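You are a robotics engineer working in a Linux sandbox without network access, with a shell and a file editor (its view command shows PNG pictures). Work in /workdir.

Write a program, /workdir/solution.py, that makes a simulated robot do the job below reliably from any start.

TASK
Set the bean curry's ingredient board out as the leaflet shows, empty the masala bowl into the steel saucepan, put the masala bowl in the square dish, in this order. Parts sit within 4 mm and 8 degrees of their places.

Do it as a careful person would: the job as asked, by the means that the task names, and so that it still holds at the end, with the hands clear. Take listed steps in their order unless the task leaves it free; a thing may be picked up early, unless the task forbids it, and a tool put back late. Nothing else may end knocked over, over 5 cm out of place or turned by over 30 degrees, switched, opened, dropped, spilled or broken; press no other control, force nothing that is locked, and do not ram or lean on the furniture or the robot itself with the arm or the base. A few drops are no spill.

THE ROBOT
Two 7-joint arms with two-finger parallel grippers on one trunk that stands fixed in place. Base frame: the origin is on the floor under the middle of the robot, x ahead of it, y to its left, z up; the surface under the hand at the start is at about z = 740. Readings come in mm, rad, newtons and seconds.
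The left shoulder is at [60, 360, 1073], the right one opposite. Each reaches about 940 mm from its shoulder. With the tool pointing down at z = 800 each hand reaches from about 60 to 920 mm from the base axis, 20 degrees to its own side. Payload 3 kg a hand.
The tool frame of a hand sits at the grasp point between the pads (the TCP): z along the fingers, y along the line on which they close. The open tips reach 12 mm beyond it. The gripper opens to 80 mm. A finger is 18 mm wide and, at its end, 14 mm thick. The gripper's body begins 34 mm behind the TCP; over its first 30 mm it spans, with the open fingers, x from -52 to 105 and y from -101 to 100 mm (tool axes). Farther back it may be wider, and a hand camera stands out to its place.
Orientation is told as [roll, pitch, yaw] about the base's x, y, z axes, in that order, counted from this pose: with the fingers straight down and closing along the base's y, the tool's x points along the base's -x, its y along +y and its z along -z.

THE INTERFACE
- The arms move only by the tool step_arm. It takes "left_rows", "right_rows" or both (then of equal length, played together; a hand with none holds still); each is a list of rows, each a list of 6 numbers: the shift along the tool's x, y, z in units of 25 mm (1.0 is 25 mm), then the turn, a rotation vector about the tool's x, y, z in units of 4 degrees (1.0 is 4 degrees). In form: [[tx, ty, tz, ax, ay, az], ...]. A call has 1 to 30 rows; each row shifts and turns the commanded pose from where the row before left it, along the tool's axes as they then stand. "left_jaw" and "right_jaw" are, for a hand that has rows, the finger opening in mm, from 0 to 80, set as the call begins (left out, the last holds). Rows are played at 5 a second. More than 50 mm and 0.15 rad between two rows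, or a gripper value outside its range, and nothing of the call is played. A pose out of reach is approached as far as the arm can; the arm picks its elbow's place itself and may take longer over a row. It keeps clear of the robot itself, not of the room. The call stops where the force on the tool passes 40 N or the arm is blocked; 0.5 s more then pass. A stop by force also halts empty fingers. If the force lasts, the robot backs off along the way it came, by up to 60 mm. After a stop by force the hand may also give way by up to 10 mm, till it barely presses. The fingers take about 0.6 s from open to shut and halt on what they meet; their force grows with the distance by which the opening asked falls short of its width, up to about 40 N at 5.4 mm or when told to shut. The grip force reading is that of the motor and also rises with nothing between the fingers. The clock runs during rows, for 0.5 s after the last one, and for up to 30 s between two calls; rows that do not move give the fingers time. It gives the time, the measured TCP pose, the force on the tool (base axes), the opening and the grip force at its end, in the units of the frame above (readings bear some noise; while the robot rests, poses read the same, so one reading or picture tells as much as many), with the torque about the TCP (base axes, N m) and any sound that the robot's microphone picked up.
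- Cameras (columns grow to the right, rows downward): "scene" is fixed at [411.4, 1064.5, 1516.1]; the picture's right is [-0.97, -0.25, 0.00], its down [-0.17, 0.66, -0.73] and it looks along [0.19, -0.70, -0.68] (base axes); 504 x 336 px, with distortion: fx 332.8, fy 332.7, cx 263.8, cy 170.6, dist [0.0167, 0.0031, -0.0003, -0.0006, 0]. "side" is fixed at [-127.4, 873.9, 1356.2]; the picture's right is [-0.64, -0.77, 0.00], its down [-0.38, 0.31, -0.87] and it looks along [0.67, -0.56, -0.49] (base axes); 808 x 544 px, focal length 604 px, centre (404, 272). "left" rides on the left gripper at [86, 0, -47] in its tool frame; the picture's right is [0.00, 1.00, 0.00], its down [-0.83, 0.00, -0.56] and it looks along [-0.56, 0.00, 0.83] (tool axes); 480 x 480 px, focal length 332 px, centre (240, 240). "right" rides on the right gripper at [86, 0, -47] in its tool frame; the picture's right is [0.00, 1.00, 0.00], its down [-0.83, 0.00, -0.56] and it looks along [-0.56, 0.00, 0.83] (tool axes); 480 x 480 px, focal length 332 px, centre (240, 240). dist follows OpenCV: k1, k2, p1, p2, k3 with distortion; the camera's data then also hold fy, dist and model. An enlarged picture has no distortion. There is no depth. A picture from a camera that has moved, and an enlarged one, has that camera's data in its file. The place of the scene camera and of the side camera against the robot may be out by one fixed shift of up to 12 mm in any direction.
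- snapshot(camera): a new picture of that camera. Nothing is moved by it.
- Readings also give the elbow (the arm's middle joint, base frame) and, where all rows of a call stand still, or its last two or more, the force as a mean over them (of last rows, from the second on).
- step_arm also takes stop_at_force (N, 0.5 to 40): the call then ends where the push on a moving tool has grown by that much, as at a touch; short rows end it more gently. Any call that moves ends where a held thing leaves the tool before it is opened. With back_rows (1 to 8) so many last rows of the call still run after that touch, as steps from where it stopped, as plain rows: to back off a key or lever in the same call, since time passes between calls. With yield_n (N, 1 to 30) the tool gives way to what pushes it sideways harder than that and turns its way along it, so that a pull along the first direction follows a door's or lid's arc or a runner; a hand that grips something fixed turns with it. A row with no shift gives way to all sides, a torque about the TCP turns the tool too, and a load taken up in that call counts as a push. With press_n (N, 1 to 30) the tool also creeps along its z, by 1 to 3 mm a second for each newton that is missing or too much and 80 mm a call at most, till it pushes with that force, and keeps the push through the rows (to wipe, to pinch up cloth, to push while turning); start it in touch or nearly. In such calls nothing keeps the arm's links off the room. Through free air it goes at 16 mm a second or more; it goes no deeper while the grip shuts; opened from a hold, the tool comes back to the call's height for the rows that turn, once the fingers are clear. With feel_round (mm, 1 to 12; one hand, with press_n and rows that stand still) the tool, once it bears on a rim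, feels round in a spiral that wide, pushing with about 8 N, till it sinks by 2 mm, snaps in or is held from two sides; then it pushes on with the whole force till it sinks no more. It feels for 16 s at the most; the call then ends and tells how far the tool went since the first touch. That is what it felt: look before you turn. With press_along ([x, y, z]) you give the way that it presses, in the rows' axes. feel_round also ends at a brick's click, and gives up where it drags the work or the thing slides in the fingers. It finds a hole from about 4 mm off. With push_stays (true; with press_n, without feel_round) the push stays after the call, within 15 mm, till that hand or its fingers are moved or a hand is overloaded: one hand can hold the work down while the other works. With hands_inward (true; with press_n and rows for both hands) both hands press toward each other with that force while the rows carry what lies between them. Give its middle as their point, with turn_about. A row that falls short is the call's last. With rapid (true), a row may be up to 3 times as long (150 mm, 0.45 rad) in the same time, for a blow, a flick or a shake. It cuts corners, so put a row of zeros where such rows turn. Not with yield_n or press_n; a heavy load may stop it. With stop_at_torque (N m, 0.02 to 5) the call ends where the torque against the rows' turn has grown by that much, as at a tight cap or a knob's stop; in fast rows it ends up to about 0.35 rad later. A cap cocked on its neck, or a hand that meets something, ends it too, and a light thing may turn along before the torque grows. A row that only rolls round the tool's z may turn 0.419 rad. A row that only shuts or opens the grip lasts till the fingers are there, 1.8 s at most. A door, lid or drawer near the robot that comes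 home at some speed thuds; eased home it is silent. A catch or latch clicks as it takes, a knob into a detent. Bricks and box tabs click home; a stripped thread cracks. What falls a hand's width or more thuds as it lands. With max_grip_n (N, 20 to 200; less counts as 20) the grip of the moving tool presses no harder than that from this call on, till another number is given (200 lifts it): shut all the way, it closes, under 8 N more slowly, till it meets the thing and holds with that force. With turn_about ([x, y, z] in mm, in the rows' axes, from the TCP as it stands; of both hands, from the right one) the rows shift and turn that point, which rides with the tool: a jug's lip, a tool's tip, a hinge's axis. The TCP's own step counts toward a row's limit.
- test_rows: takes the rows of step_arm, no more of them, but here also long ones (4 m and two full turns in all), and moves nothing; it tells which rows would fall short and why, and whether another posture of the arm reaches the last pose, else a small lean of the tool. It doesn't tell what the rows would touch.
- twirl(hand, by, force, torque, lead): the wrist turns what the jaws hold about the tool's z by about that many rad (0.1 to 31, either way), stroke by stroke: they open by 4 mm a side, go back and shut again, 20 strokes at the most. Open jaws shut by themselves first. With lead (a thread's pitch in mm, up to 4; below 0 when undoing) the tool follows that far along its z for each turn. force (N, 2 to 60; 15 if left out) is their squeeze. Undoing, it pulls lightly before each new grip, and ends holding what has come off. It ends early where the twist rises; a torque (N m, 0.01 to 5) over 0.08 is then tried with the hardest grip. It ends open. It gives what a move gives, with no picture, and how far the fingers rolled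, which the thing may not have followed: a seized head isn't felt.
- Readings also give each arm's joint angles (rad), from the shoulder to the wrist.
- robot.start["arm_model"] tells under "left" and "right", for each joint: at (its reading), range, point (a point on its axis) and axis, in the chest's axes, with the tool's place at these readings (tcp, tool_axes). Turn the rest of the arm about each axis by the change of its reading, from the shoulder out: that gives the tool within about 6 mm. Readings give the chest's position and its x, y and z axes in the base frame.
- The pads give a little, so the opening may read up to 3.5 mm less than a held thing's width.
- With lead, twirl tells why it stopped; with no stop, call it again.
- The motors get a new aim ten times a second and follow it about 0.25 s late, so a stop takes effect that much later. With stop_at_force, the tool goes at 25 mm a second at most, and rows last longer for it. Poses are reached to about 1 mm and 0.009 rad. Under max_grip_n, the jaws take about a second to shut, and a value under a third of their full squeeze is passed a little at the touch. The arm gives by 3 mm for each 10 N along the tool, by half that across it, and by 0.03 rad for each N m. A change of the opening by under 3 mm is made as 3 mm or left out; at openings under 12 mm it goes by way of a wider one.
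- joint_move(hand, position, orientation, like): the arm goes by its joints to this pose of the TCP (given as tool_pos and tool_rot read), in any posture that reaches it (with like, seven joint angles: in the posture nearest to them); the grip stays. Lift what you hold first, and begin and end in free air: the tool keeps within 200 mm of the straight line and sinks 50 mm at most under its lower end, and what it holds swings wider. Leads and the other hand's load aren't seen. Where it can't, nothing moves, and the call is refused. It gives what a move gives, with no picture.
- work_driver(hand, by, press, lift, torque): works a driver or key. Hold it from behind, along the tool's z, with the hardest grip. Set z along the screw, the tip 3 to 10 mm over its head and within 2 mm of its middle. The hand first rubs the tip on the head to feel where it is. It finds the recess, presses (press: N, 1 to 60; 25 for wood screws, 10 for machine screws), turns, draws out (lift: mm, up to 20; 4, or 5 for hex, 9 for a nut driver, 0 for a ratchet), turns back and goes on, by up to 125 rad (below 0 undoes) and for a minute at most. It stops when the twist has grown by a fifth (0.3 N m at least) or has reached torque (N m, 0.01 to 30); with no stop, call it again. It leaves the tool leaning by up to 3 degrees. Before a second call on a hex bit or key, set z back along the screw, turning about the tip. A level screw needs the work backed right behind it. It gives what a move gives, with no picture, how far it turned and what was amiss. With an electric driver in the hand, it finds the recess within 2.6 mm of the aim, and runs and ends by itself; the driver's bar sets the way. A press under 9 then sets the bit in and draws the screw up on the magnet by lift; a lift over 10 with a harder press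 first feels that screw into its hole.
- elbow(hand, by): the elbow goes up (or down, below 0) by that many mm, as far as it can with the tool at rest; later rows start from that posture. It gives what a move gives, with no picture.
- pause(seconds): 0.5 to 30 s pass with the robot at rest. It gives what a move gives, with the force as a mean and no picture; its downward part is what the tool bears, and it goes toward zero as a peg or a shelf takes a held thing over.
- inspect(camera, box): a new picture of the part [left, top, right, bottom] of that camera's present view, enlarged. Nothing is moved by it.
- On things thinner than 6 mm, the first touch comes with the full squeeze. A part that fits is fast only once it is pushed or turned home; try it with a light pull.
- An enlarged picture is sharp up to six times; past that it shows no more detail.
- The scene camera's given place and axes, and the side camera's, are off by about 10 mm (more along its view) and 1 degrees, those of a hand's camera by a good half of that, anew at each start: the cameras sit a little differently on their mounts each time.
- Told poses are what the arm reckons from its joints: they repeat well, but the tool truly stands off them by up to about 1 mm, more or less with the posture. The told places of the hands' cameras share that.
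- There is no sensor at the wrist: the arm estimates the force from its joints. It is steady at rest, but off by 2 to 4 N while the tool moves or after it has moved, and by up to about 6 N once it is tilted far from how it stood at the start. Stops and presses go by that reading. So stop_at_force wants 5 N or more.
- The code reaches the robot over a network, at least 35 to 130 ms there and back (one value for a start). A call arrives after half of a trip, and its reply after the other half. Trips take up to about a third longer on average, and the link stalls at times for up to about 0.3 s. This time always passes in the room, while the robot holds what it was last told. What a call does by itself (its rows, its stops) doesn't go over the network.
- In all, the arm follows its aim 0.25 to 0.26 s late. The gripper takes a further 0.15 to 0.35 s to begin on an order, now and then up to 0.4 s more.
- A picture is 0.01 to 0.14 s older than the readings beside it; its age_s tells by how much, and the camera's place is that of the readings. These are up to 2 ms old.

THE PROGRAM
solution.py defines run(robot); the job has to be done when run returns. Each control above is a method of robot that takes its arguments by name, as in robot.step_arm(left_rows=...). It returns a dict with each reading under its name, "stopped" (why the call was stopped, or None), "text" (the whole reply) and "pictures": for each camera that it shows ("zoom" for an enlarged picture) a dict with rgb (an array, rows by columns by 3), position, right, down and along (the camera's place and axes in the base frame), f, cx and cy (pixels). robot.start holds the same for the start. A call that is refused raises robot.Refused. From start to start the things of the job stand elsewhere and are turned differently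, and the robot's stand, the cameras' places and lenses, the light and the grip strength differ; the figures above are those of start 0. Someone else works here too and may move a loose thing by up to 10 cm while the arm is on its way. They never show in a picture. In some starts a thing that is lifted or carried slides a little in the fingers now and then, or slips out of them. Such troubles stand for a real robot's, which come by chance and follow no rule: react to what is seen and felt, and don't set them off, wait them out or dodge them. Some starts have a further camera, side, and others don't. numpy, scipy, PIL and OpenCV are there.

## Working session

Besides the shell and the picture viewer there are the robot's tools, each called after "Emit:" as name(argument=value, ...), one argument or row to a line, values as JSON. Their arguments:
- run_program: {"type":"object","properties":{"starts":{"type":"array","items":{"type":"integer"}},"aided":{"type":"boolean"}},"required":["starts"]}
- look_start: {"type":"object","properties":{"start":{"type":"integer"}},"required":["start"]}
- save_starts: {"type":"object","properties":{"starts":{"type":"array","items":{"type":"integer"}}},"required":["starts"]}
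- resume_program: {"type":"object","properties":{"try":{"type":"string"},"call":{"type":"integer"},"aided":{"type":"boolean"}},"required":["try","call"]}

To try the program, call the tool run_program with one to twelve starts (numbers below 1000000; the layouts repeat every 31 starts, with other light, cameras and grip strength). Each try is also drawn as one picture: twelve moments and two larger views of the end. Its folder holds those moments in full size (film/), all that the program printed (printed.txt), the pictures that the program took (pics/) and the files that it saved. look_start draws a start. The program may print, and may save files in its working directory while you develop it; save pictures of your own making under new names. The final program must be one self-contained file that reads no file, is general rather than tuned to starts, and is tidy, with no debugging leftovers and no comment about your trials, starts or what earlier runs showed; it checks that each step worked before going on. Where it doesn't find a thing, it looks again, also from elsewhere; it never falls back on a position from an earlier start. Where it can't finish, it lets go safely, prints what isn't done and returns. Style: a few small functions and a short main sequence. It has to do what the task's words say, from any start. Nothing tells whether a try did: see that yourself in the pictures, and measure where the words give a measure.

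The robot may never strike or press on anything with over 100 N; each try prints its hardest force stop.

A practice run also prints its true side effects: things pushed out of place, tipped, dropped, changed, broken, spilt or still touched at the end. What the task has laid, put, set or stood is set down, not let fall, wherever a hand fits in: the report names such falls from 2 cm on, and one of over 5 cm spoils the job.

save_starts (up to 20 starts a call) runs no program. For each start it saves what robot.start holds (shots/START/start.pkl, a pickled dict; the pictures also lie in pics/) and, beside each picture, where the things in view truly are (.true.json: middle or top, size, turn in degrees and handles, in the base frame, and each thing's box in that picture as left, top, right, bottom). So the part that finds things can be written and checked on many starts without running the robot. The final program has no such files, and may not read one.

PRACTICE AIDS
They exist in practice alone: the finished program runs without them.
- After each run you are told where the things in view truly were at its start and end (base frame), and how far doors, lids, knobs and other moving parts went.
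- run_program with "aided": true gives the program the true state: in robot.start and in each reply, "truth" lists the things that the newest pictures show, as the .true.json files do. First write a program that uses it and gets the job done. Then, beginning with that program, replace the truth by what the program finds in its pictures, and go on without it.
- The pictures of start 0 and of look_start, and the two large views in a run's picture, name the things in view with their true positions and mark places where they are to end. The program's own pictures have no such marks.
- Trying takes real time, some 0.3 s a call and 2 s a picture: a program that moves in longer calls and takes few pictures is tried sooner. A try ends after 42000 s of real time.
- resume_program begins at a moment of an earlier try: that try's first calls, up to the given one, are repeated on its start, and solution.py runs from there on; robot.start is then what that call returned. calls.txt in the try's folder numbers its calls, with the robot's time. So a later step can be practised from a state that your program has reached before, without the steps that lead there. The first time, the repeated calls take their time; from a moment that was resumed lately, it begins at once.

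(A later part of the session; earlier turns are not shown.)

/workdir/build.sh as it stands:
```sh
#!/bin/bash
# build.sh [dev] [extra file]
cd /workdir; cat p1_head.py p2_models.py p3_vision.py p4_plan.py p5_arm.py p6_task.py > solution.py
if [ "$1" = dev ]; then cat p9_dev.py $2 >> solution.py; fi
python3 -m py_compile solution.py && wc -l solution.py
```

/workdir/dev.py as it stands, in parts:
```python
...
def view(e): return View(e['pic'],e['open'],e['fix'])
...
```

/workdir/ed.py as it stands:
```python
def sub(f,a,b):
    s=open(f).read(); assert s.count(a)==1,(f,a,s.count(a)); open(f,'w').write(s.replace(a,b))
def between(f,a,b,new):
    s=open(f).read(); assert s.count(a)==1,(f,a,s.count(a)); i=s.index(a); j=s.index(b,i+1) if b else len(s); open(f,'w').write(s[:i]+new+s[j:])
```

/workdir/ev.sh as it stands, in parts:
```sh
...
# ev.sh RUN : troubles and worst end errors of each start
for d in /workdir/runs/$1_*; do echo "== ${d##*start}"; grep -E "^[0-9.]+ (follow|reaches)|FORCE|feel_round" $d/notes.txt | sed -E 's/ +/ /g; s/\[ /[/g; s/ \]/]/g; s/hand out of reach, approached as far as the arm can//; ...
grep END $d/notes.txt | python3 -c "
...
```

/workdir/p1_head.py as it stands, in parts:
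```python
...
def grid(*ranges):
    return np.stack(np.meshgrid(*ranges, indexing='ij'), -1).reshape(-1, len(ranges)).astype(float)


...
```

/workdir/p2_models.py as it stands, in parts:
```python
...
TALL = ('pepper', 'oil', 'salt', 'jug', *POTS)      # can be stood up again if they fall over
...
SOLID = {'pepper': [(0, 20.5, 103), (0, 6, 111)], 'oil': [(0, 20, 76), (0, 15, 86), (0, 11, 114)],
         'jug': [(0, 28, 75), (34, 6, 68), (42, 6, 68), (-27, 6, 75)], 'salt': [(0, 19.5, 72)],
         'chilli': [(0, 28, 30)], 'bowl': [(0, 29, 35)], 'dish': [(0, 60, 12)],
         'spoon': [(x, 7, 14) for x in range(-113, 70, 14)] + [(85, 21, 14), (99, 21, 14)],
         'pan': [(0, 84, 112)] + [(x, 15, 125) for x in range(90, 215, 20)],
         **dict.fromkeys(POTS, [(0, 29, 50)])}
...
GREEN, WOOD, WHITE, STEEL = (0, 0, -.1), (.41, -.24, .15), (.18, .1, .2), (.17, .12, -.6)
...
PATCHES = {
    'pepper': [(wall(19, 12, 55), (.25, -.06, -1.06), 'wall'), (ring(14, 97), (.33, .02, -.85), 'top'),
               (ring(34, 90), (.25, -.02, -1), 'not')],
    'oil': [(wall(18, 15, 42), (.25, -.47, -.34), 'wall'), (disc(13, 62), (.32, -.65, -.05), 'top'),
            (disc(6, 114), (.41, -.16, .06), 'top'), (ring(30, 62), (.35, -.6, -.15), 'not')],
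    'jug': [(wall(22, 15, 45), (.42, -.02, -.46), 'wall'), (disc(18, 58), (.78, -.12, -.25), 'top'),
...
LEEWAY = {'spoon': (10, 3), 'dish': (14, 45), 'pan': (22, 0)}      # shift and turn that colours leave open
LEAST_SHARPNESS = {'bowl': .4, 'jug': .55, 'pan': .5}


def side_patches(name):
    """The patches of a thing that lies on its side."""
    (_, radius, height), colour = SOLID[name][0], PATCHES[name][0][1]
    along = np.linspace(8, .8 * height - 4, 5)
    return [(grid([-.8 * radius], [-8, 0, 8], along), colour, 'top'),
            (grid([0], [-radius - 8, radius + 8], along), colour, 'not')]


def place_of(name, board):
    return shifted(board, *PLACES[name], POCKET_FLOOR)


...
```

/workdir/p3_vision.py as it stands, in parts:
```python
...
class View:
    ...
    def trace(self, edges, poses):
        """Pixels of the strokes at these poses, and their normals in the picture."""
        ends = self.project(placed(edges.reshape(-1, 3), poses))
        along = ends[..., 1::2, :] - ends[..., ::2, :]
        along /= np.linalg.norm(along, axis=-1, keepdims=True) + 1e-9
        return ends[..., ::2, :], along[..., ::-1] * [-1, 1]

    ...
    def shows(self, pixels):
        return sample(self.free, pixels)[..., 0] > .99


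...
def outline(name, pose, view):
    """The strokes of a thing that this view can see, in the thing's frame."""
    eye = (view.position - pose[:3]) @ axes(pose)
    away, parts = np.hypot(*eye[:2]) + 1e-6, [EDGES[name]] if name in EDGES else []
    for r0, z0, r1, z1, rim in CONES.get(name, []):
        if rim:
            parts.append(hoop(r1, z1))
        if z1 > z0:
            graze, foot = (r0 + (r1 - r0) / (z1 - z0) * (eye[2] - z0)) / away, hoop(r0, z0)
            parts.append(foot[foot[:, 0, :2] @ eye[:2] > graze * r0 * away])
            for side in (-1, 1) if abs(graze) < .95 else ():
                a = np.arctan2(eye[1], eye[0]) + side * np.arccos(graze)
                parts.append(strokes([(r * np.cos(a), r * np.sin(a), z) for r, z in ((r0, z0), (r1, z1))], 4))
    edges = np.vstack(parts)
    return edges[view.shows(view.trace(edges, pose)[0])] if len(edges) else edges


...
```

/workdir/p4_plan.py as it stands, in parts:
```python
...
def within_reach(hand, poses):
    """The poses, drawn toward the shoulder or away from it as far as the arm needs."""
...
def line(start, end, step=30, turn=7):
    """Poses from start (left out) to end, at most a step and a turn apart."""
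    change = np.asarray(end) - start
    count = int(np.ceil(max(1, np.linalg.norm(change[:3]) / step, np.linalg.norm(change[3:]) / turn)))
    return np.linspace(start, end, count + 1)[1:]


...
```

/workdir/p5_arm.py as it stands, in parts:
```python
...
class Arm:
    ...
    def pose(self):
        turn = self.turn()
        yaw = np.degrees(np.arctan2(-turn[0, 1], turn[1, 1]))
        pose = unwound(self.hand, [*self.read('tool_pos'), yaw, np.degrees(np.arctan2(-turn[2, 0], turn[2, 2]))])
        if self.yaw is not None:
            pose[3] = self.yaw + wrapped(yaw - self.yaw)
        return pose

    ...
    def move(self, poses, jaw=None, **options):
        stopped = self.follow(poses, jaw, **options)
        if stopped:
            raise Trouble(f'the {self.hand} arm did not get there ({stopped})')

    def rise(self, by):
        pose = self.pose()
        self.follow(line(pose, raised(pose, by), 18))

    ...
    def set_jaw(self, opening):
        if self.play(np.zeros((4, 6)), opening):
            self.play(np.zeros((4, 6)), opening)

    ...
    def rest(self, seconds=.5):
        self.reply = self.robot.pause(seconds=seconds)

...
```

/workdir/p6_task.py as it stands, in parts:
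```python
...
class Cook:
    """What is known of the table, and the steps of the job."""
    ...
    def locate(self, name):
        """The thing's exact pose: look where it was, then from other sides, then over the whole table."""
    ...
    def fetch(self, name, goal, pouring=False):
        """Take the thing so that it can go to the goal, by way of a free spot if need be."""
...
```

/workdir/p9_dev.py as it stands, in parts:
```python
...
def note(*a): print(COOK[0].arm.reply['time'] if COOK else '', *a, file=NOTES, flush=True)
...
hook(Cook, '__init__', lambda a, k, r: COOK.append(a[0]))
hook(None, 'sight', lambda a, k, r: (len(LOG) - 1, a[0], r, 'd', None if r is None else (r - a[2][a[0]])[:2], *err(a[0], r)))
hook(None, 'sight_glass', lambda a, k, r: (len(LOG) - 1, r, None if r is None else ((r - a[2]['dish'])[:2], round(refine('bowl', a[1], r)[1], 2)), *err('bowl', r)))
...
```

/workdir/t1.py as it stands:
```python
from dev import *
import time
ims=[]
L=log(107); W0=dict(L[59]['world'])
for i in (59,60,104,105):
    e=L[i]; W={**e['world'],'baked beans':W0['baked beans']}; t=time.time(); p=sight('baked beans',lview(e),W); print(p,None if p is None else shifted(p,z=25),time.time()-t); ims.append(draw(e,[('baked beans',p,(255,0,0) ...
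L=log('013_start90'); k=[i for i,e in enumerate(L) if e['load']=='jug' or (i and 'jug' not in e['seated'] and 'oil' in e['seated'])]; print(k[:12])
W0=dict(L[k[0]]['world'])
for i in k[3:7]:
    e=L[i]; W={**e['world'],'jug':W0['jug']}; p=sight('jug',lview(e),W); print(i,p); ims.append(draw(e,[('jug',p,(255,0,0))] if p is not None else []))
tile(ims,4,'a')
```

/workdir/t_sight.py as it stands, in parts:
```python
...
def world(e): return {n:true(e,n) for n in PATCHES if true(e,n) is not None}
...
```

View /workdir/v/a.png

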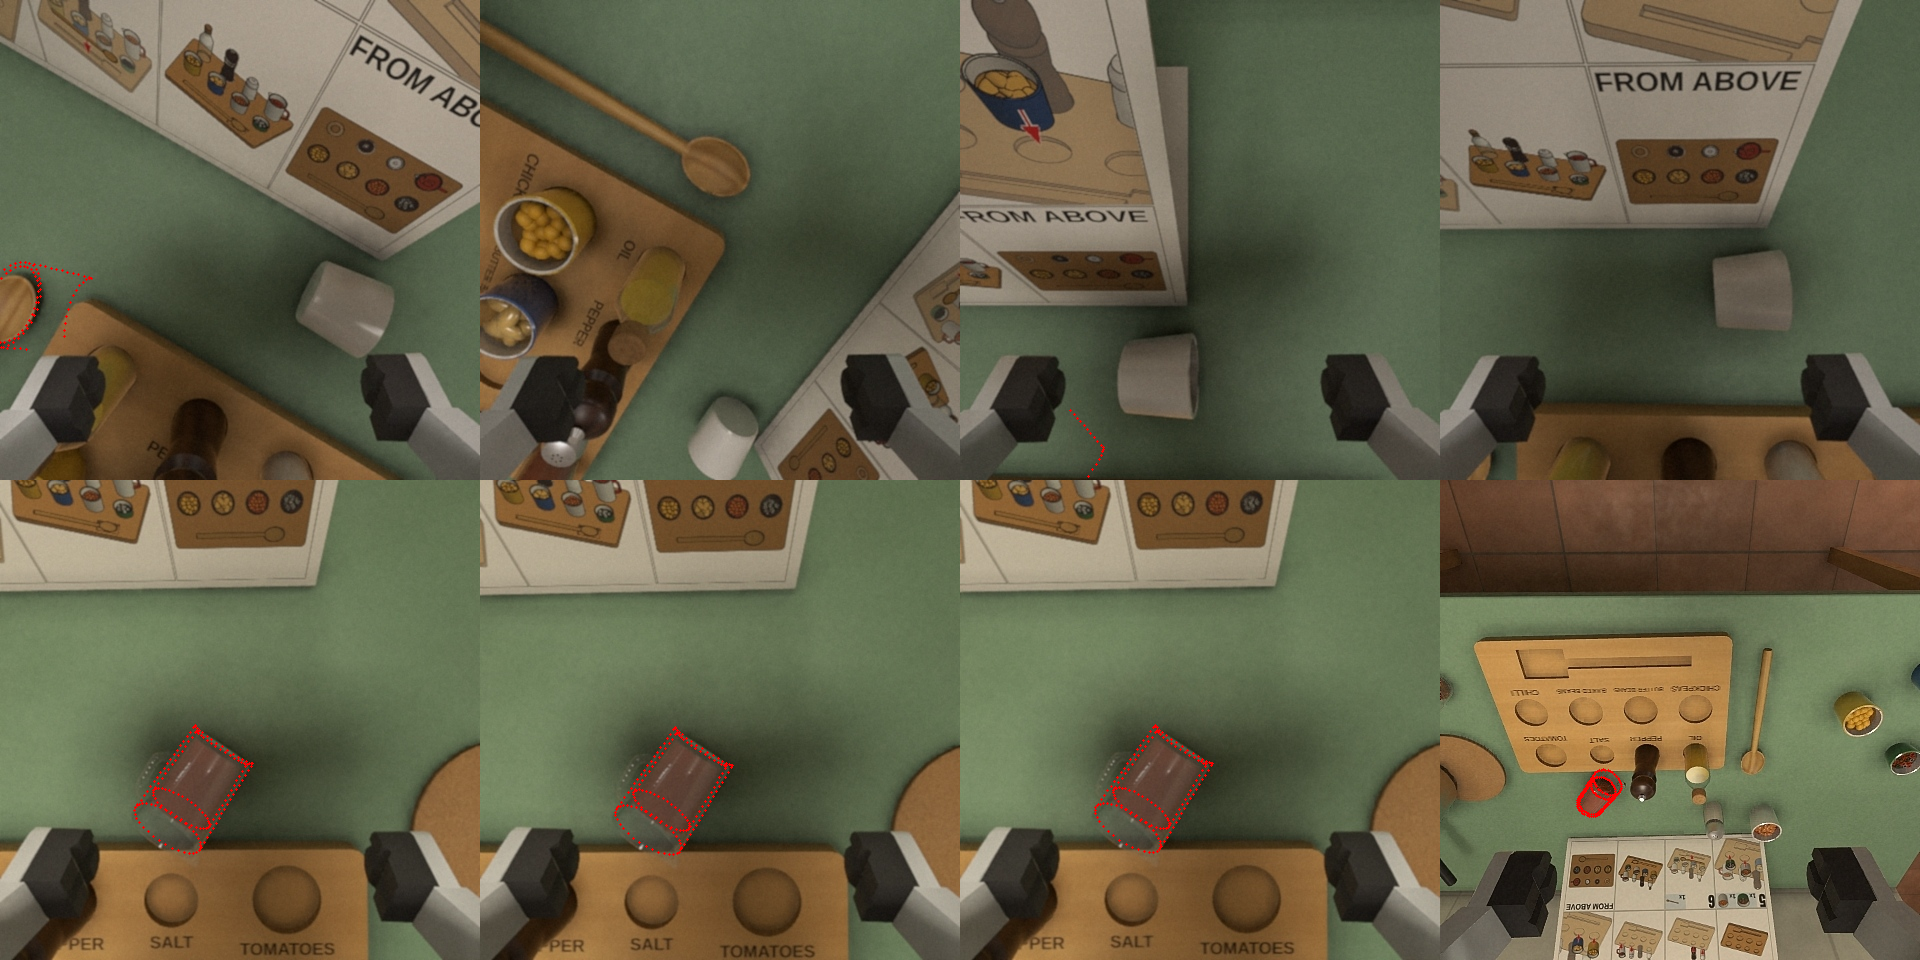

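```bash
cd /workdir && cat > e1.py <<'E'
from ed import *
between('p2_models.py',"def side_patches(","def place_of(",'''def side_patches(name):
    """The patches of a thing that lies on its side on the table."""
    (_, radius, height), colour = SOLID[name][0], FALLEN_COLOUR.get(name, PATCHES[name][0][1])
    along = np.linspace(8, .8 * height - 4, 5)
    back = grid([-.8 * radius], [-.5 * radius, 0, .5 * radius], along)
    return [(back, colour, 'top'), (back, GREEN, 'not'), (grid([0], [-radius - 8, radius + 8], along), GREEN, 'top')]


''')
sub('p2_models.py',"LEAST_SHARPNESS =","FALLEN_COLOUR = {'baked beans': (.22, .14, 0)}\nLEAST_SHARPNESS =")
sub('p3_vision.py',"    return edges[view.shows(view.trace(edges, pose)[0])] if len(edges) else edges\n","    shown = view.shows(view.trace(edges, pose)[0])\n    return edges[shown & (shown.mean() > .3)]\n")
E
python3 e1.py; python3 t1.py
cat > x_topple.py <<'E'

# ---- practice only: tip things over to exercise the recovery
TRIES = 3
_so = Cook.set_out; DONE = set(); XR = np.random.default_rng(5)
def so(self, name):
    if name in TALL and name not in DONE:
        DONE.add(name)
        self.locate(name); self.fetch(name, place_of(name, self.world['board']))
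        p = self.arm.pose(); tilt = (-50 if p[4] > 0 else 50) if abs(p[4]) > 5 else XR.choice([-40, 50])
        try: self.arm.move(within_reach(self.arm.hand, line(p, p + [0, 0, 10, 0, tilt])))
        except Trouble: pass
        self.arm.set_jaw(80); self.load = None; self.arm.rise(70); self.arm.rest(2)
        note('TIPPED', name)
    return _so(self, name)
Cook.set_out = so
_pe = Cook.persist
def pe(self, step, *a):
    if step.__name__ in ('empty_bowl', 'put_bowl_in_dish') or a == ('spoon',) or a == ('chilli',): return
    try: _pe(self, step, *a)
    except Trouble: note('GAVE UP', a)
Cook.persist = pe
Cook.survey = (lambda f: lambda self, missed=None: None if missed else f(self))(Cook.survey)
E
sed -i "s/hook(None, 'sight', lambda a, k, r: (len(LOG) - 1, a\[0\], r, /hook(None, 'sight', lambda a, k, r: (len(LOG) - 1, a[0], r, 'T', TRUTH.get(a[0]), /" p9_dev.py; ./build.sh dev x_topple.py
```

```text
[828.44 110.53 769.   368.48  90.  ] [853.16 114.22 769.   368.48  90.  ] 1.366288185119629
None None 0.808530330657959
[849.84 146.82 769.   630.42  90.  ] [850.02 121.82 769.   630.42  90.  ] 1.3179922103881836
[826.57 114.76 769.   366.36  90.  ] [851.41 117.53 769.   366.36  90.  ] 1.32151198387146
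[26, 27, 28, 29, 30, 31, 32, 33, 34, 35, 36, 37]
29 None
30 [815.52  -4.64 768.   507.04  90.  ]
31 None
32 [810.92   0.11 768.   505.47  90.  ]
1334 solution.py
```

Emit:
run_program(
  starts=[108,109,111],
  aided=true,
)

```text
start 108: the program ran to its end; ended at 1019 s after 600 calls; force stops 0; side effects: none; picture: runs/018_start108/film.png
truly, at the start (base frame, mm): ingredient board middle [636.0, 60.0, 749.0], turned -90.0 degrees; curry spoon middle [612.0, 287.0, 747.0], turned 3.0 degrees; oil cruet middle [802.0, 290.0, 797.0], turned 92.0 degrees; pepper grinder middle [660.0, 501.0, 795.0], turned -81.0 degrees; salt cellar middle [833.0, 366.0, 776.0], turned -34.0 degrees; tomato jug middle [813.0, -18.0, 778.0], turned -105.0 degrees; chickpea pot middle [829.0, 176.0, 765.0], turned -38.0 degrees; butter bean pot middle [522.0, 363.0, 765.0], turned -9.0 degrees; baked bean pot middle [783.0, 473.0, 765.0], turned -82.0 degrees; chilli dish middle [633.0, 408.0, 755.0], turned -25.0 degrees; masala bowl middle [547.0, -235.0, 757.0], turned -122.0 degrees; steel saucepan middle [811.0, -276.0, 795.0], turned -27.0 degrees; saucer top [555.0, -351.0, 744.0], turned -90.0 degrees; cork mat middle [753.0, -246.0, 744.0], turned -89.0 degrees; square dish middle [555.0, -351.0, 746.0], turned -90.0 degrees
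truly, at the end (base frame, mm): ingredient board middle [636.0, 60.0, 749.0], turned -90.0 degrees; curry spoon middle [572.0, 277.0, 747.0], turned -10.0 degrees; oil cruet middle [631.0, 190.0, 775.0], turned -79.0 degrees; pepper grinder middle [720.0, 106.0, 806.0], turned -149.0 degrees; salt cellar middle [720.0, 29.0, 787.0], turned 16.0 degrees; tomato jug middle [707.0, -119.0, 776.0], turned -65.0 degrees; chickpea pot middle [739.0, 227.0, 785.0], turned -53.0 degrees; butter bean pot middle [632.0, 103.0, 776.0], turned 2.0 degrees; baked bean pot middle [632.0, 17.0, 776.0], turned -102.0 degrees; chilli dish middle [633.0, 408.0, 755.0], turned -25.0 degrees; masala bowl middle [547.0, -235.0, 757.0], turned -122.0 degrees; steel saucepan middle [811.0, -276.0, 795.0], turned -27.0 degrees; saucer top [555.0, -351.0, 744.0], turned -90.0 degrees
Trouble: the oil is no longer where it was.
Trouble: the jug was not found.
Trouble: the jug was not found.
Trouble: the jug was not found.
Trouble: the chickpeas was not found.
Trouble: no way to bring the chickpeas to its place.
Trouble: no way to bring the chickpeas to its place.
Done.

start 109: the program ran to its end; ended at 983 s after 581 calls; force stops 0; side effects: cb pepper on the floor; picture: runs/018_start109/film.png
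truly, at the start (base frame, mm): ingredient board middle [646.0, 66.0, 749.0], turned -89.0 degrees; curry spoon middle [626.0, 288.0, 747.0], turned 0.0 degrees; oil cruet middle [795.0, 346.0, 797.0], turned -73.0 degrees; pepper grinder middle [484.0, 25.0, 795.0], turned 0.0 degrees; salt cellar middle [713.0, 348.0, 776.0], turned -22.0 degrees; tomato jug middle [824.0, 127.0, 778.0], turned 87.0 degrees; chickpea pot middle [620.0, 529.0, 765.0], turned -93.0 degrees; butter bean pot middle [516.0, 514.0, 765.0], turned -154.0 degrees; baked bean pot middle [860.0, 467.0, 765.0], turned 68.0 degrees; chilli dish middle [619.0, 447.0, 755.0], turned 95.0 degrees; masala bowl middle [568.0, -219.0, 757.0], turned -91.0 degrees; steel saucepan middle [850.0, -320.0, 789.0], turned -4.0 degrees; saucer top [539.0, -359.0, 744.0], turned -69.0 degrees
truly, at the end (base frame, mm): ingredient board middle [646.0, 66.0, 749.0], turned -89.0 degrees; curry spoon middle [626.0, 288.0, 747.0], turned 0.0 degrees; oil cruet middle [851.0, 366.0, 760.0], turned 16.0 degrees; pepper grinder middle [749.0, 7.0, 20.0], turned 79.0 degrees; salt cellar middle [715.0, 356.0, 759.0], turned -72.0 degrees; tomato jug middle [878.0, 53.0, 764.0], turned -27.0 degrees; chickpea pot middle [640.0, 195.0, 776.0], turned -122.0 degrees; butter bean pot middle [642.0, 109.0, 776.0], turned -161.0 degrees; baked bean pot middle [719.0, 436.0, 765.0], turned 72.0 degrees; chilli dish middle [619.0, 447.0, 755.0], turned 95.0 degrees; masala bowl middle [568.0, -219.0, 757.0], turned -91.0 degrees; steel saucepan middle [850.0, -320.0, 789.0], turned -4.0 degrees; saucer top [539.0, -359.0, 744.0], turned -69.0 degrees; square dish middle [539.0, -359.0, 746.0], turned -69.0 degrees
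Trouble: the pepper was not found.
Trouble: the pepper was not found.
Trouble: the pepper was not found.
Trouble: the oil was not found.
Trouble: the oil is no longer where it was.
Trouble: the oil was not found.
Trouble: the jug was not found.
Trouble: the jug was not found.
Trouble: the jug was not found.
Trouble: the salt is no longer where it was.
Trouble: the salt is no longer where it was.
Trouble: the salt is no longer where it was.
Trouble: no way to bring the baked beans to its place.
Trouble: the baked beans was not found.
Trouble: the baked beans was not found.
Done.

start 111: the program ran to its end; ended at 874 s after 511 calls; force stops 0; side effects: none; picture: runs/018_start111/film.png
truly, at the start (base frame, mm): ingredient board middle [516.0, 116.0, 749.0], turned -92.0 degrees; curry spoon middle [526.0, 338.0, 747.0], turned 0.0 degrees; oil cruet middle [690.0, 288.0, 797.0], turned -165.0 degrees; pepper grinder middle [737.0, 167.0, 795.0], turned -175.0 degrees; salt cellar middle [715.0, 424.0, 776.0], turned 170.0 degrees; tomato jug middle [745.0, 29.0, 778.0], turned 7.0 degrees; chickpea pot middle [505.0, 550.0, 765.0], turned -24.0 degrees; butter bean pot middle [430.0, 426.0, 765.0], turned 154.0 degrees; baked bean pot middle [591.0, 479.0, 765.0], turned -8.0 degrees; chilli dish middle [404.0, 556.0, 755.0], turned 35.0 degrees; masala bowl middle [417.0, -120.0, 757.0], turned -112.0 degrees; steel saucepan middle [660.0, -246.0, 795.0], turned -22.0 degrees; saucer top [418.0, -277.0, 744.0], turned -104.0 degrees; cork mat middle [600.0, -222.0, 744.0], turned -84.0 degrees
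truly, at the end (base frame, mm): ingredient board middle [516.0, 116.0, 749.0], turned -92.0 degrees; curry spoon middle [526.0, 338.0, 747.0], turned 0.0 degrees; oil cruet middle [604.0, 242.0, 808.0], turned -47.0 degrees; pepper grinder middle [601.0, 160.0, 806.0], turned -164.0 degrees; salt cellar middle [694.0, 415.0, 759.0], turned 108.0 degrees; tomato jug middle [652.0, 67.0, 777.0], turned 2.0 degrees; chickpea pot middle [516.0, 245.0, 776.0], turned -76.0 degrees; butter bean pot middle [513.0, 158.0, 776.0], turned 163.0 degrees; baked bean pot middle [510.0, 73.0, 776.0], turned 1.0 degrees; chilli dish middle [404.0, 556.0, 755.0], turned 35.0 degrees; masala bowl middle [417.0, -120.0, 757.0], turned -112.0 degrees; steel saucepan middle [660.0, -246.0, 795.0], turned -22.0 degrees; saucer top [418.0, -277.0, 744.0], turned -104.0 degrees
Trouble: the oil is no longer where it was.
Trouble: the oil is no longer where it was.
Trouble: no way to bring the jug to its place.
Trouble: the jug was not found.
Trouble: the jug was not found.
Trouble: the salt is no longer where it was.
Trouble: the salt is no longer where it was.
Trouble: the salt is no longer where it was.
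Done.
```

```bash
cd /workdir
for s in 108 109 111; do echo "== $s"; grep -E "TIPPED|sight|GAVE|detour|pick |follow|FORCE" runs/018_start$s/notes.txt | sed -E 's/ +/ /g; s/\[ /[/g; s/ \]/]/g; s/ d (\[|None).*//; s/\. / /g; s/\.\]/]/g; s/^[0-9.]+ //; s/sight //; s/\.[0-9]//g' | awk '/TIPPED/{on=1} on' | cut -c1-75 | awk '{k=$0; sub(/^[0-9]+ /,"",k)} k!=p{print} {p=k}' | head -70 | tr '\n' ';'; echo; done
```

```text
== 108
TIPPED pepper;18 pepper [786 606 760 274 90] T [693 517 760 -69 91];19 pepper [642 497 760 380 90] T [693 517 760 -69 91];20 pepper [641 497 760 381 90] T [693 517 760 -69 91];plan_detour pepper [600 500 760 89 90];21 pepper [641 497 760 381 90] T [693 517 760 -69 91];pick pepper left [0 0 86 340 -90] [-2 -0 85 -380 -90] 38 27;22 pepper [593 498 760 85 90] T [598 553 760 -4 91];plan_detour pepper [600 540 740 85 0];23 pepper [593 498 760 86 90] T [598 553 760 -4 91];pick pepper left [0 0 86 0 -45] [-2 0 85 -0 -44] 37 26;24 pepper [598 541 740 0 0] T [599 541 795 -149 0];25 pepper [598 540 740 0 0] T [599 541 795 -149 0];pick pepper left [0 0 86 280 0] [0 0 86 -79 0] 38 27;28 pepper [719 106 751 0 0] T [720 106 806 -149 0];29 oil [801 290 740 0 0] T [802 290 797 92 0];pick oil left [0 0 100 210 10] [-0 0 100 -149 9] 20 27;TIPPED oil;31 oil [702 257 760 399 90] T [746 293 760 128 90];32 oil [702 257 760 398 90] T [746 293 760 128 90];plan_detour oil [640 460 760 89 90];33 oil [702 257 760 398 90] T [746 293 760 128 90];pick oil left [0 0 100 180 110] [-2 -0 99 -540 109] 20 27;34 oil [642 460 760 449 90] T [643 517 760 178 90];plan_detour oil [720 420 740 449 0];35 oil [632 510 760 107 90] T [616 565 760 18 90];pick TROUBLE the oil is no longer where it was;36 oil [632 511 760 107 90] T [616 565 760 18 90];37 oil [633 511 760 107 90] T [616 565 760 18 90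];plan_detour oil [560 460 740 107 0];38 oil [633 510 760 108 90] T [616 565 760 18 90];pick oil left [0 0 100 180 60] [-2 0 99 -180 60] 20 26;39 oil [559 459 740 0 0] T [560 460 797 -155 0];40 oil [559 460 740 0 0] T [560 460 797 -155 0];pick oil left [0 0 100 290 0] [0 0 99 -69 -0] 20 21;43 oil [720 189 751 0 0] T [721 189 808 -155 0];44 jug [815 -7 740 0 0] T [815 -7 778 -105 0];46 jug [817 -7 740 255 0] T [815 -7 778 -105 0];pick jug right [0 0 61 140 -20] [0 -0 61 -220 -19] 54 22;TIPPED jug;47 jug None T [702 -108 776 -65 88];63 jug [819 -207 768 520 90] T [702 -108 776 -65 88];64 jug [724 -98 786 93 90] T [702 -108 776 -65 88];GAVE UP ('jug',);65 salt [833 366 740 0 0] T [833 366 776 -34 0];66 salt [833 365 740 0 0] T [833 366 776 -34 0];pick salt left [0 0 47 210 10] [0 0 47 -149 10] 35 26;TIPPED salt;67 salt [692 375 759 33 90] T [722 393 759 -54 91];68 salt [694 373 759 36 90] T [722 393 759 -54 91];plan_detour salt [560 460 740 36 0];69 salt [690 375 759 31 90] T [722 393 759 -54 91];pick salt left [0 0 47 160 60] [-3 -0 47 -200 60] 35 26;70 salt [557 460 740 226 0] T [558 461 776 72 0];71 salt [558 460 740 226 0] T [558 461 776 72 0];pick salt left [0 0 47 60 0] [0 0 47 -300 0] 36 27;74 salt [719 28 751 0 0] T [720 29 787 16 0];75 butter beans [522 363 740 0 0] T [522 363 765 -9 0];76 butter beans [521 363 740 0 0] T [522 363 765 -9 0];pick butter beans left [0 0 37 210 0] [-0 -0 36 -150 -0] 55 27;TIPPED butter beans;77 butter beans [558 384 740 0 0] T [559 384 765 -8 0];pick butter beans left [0 0 37 350 0] [-0 0 36 -9 0] 56 24;82 butter beans [631 103 751 9 0] T [632 103 776 2 0];83 chickpeas [828 176 740 0 0] T [829 176 765 -38 0];84 chickpeas [828 175 740 0 0] T [829 176 765 -38 0];pick chickpeas left [0 0 37 200 10] [-0 0 36 -159 10] 56 24;TIPPED chickpeas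;85 chickpeas None T [739 227 785 -53 85];92 chickpeas [721 214 787 392 90] T [739 227 785 -53 85];
== 109
TIPPED pepper;18 pepper None T [749 7 20 79 91];GAVE UP ('pepper',);36 oil [796 343 740 0 0] T [795 346 797 -73 0];37 oil [796 345 740 0 0] T [795 346 797 -73 0];pick oil left [0 0 100 290 0] [0 0 99 -69 0] 20 29;TIPPED oil;38 oil [755 395 760 290 90] T [774 343 760 -162 90];39 oil None T [774 343 760 -162 90];45 oil [755 396 760 290 90] T [774 343 760 -162 90];plan_detour oil [760 460 740 290 0];46 oil None T [774 343 760 -162 90];pick TROUBLE the oil is no longer where it was;47 oil None T [774 343 760 -162 90];GAVE UP ('oil',);53 jug [824 114 740 0 0] T [823 116 778 87 0];55 jug [824 116 740 0 0] T [823 116 778 87 0];pick jug left [0 0 59 320 -10] [0 -0 59 -40 -9] 54 23;TIPPED jug;56 jug None T [868 58 764 -27 88];GAVE UP ('jug',);74 salt [714 346 740 0 0] T [713 348 776 -22 0];75 salt [714 348 740 0 0] T [713 348 776 -22 0];pick salt left [0 0 47 10 -10] [-0 -0 46 10 -10] 34 28;TIPPED salt;76 salt [710 351 740 0 0] T [715 356 759 -72 91];76 oil None T [851 366 760 16 90];77 salt [685 342 759 23 90] T [715 356 759 -72 91];pick TROUBLE the salt is no longer where it was;78 salt [709 352 740 0 0] T [715 356 759 -72 91];78 oil None T [851 366 760 16 90];79 salt None T [715 356 759 -72 91];pick TROUBLE the salt is no longer where it was;80 salt [709 352 740 0 0] T [715 356 759 -72 91];80 oil None T [851 366 760 16 90];81 salt None T [715 356 759 -72 91];pick TROUBLE the salt is no longer where it was;GAVE UP ('salt',);82 butter beans [517 513 740 0 0] T [516 514 765 -154 0];83 butter beans [517 514 740 0 0] T [516 514 765 -154 0];pick butter beans left [0 0 37 60 0] [0 0 36 59 -0] 56 25;TIPPED butter beans;84 butter beans [538 553 740 0 0] T [537 553 765 -151 0];86 butter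 beans [539 553 740 0 0] T [537 553 765 -151 0];pick butter beans left [0 0 37 310 0] [0 -0 37 -49 -0] 55 28;89 butter beans [643 108 751 -9 0] T [642 109 776 -161 0];90 chickpeas [622 528 740 0 0] T [620 529 765 -93 0];91 chickpeas [621 529 740 0 0] T [620 529 765 -93 0];pick chickpeas left [0 0 37 320 0] [0 0 36 -40 -0] 56 23;TIPPED chickpeas;92 chickpeas [584 562 740 0 0] T [582 562 765 -93 0];93 chickpeas [583 562 740 0 0] T [582 562 765 -93 0];pick chickpeas left [0 0 37 350 0] [-0 -0 37 -9 0] 56 24;97 chickpeas [641 195 751 0 0] T [640 195 776 -122 0];98 baked beans [861 466 740 0 0] T [860 467 765 68 0];99 baked beans [861 467 740 0 0] T [860 467 765 68 0];pick baked beans left [0 0 37 20 -28] [0 0 36 20 -28] 55 28;TIPPED baked beans;100 baked beans [971 289 769 156 90] T [719 436 765 72 0];101 baked beans None T [719 436 765 72 0];102 baked beans [922 245 769 98 90] T [719 436 765 72 0];103 baked beans [930 237 769 100 90] T [719 436 765 72 0];plan_detour TROUBLE no way to bring the baked beans to its place;104 baked beans None T [719 436 765 72 0];GAVE UP ('baked beans',);
== 111
TIPPED pepper;18 pepper [752 159 760 202 90] T [702 138 760 112 91];plan_detour pepper [720 140 740 202 0];19 pepper [752 160 760 202 90] T [702 138 760 112 91];pick pepper left [0 0 86 350 -60] [-2 -0 86 -370 -60] 38 37;20 pepper [707 140 740 0 0] T [708 141 795 -152 0];pick pepper left [0 0 86 300 0] [0 0 86 -59 -0] 38 37;24 pepper [600 160 751 -11 0] T [601 160 806 -164 0];25 oil [689 287 740 0 0] T [690 288 797 -165 0];pick oil left [0 0 100 50 0] [0 -0 99 50 0] 20 37;TIPPED oil;27 oil [750 171 760 409 90] T [787 215 760 139 90];28 oil [751 170 760 410 90] T [787 215 760 139 90];plan_detour oil [720 140 760 88 90];29 oil [790 219 760 229 90] T [787 215 760 139 90];pick TROUBLE the oil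 is no longer where it was;30 oil [750 172 760 408 90] T [787 215 760 139 90];plan_detour oil [720 140 760 88 90];31 oil [791 219 760 229 90] T [787 215 760 139 90];pick TROUBLE the oil is no longer where it was;32 oil [749 172 760 409 90] T [787 215 760 139 90];plan_detour oil [720 140 760 88 90];33 oil [751 172 760 409 90] T [787 215 760 139 90];pick oil left [0 0 100 160 110] [-3 0 99 -560 109] 20 37;34 oil [682 145 760 66 90] T [704 198 760 156 90];plan_detour oil [760 220 740 66 0];35 oil [681 145 760 66 90] T [704 198 760 156 90];pick oil left [0 0 100 180 60] [-2 0 99 -180 60] 20 37;36 oil [759 220 740 0 0] T [761 220 797 -5 0];37 oil [760 219 740 0 0] T [761 220 797 -5 0];pick oil left [0 0 100 50 0] [-0 0 99 50 0] 20 38;40 oil [602 241 751 -41 0] T [604 242 808 -47 0];41 jug [734 28 740 0 0] T [734 27 778 7 0];43 jug [734 27 740 7 0] T [734 27 778 7 0];pick jug left [0 0 59 0 -10] [0 0 58 -0 -9] 55 33;TIPPED jug;44 jug None T [641 66 777 2 82];45 jug [616 72 786 91 90] T [641 66 777 2 82];46 jug [621 72 786 91 90] T [641 66 777 2 82];plan_detour TROUBLE no way to bring the jug to its place;47 jug [615 130 786 91 90] T [641 66 777 2 82];48 jug None T [641 66 777 2 82];GAVE UP ('jug',);59 salt [714 424 740 0 0] T [715 424 776 170 0];60 salt [713 423 740 0 0] T [715 424 776 170 0];pick salt left [0 0 47 20 0] [-0 -0 47 20 -0] 35 34;TIPPED salt;61 salt [699 417 740 0 0] T [694 415 759 108 91];62 salt [725 424 759 198 90] T [694 415 759 108 91];pick TROUBLE the salt is no longer where it was;63 salt [699 416 740 0 0] T [694 415 759 108 91];64 salt [726 424 759 198 90] T [694 415 759 108 91];pick TROUBLE the salt is no longer where it was;65 salt [708 420 740 0 0] T [694 415 759 108 91];66 salt [727 424 759 198 90] T [694 415 759 108 91];pick TROUBLE the salt is no longer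 where it was;GAVE UP ('salt',);67 butter beans [429 424 740 0 0] T [430 426 765 154 0];68 butter beans [429 425 740 0 0] T [430 426 765 154 0];pick butter beans left [0 0 37 220 -10] [-0 0 37 -140 -9] 56 33;TIPPED butter beans;69 butter beans [511 467 740 0 0] T [512 467 765 154 0];70 butter beans [512 466 740 0 0] T [512 467 765 154 0];71 butter beans [511 466 740 0 0] T [512 467 765 154 0];pick butter beans left [0 0 37 330 0] [0 0 36 -29 0] 56 34;74 butter beans [512 158 751 8 0] T [513 158 776 163 0];74 jug [696 67 768 548 90] T [641 66 777 2 82];75 chickpeas [504 550 740 0 0] T [505 550 765 -24 0];pick chickpeas left [0 0 37 340 0] [-0 0 37 -20 0] 56 34;TIPPED chickpeas;
```

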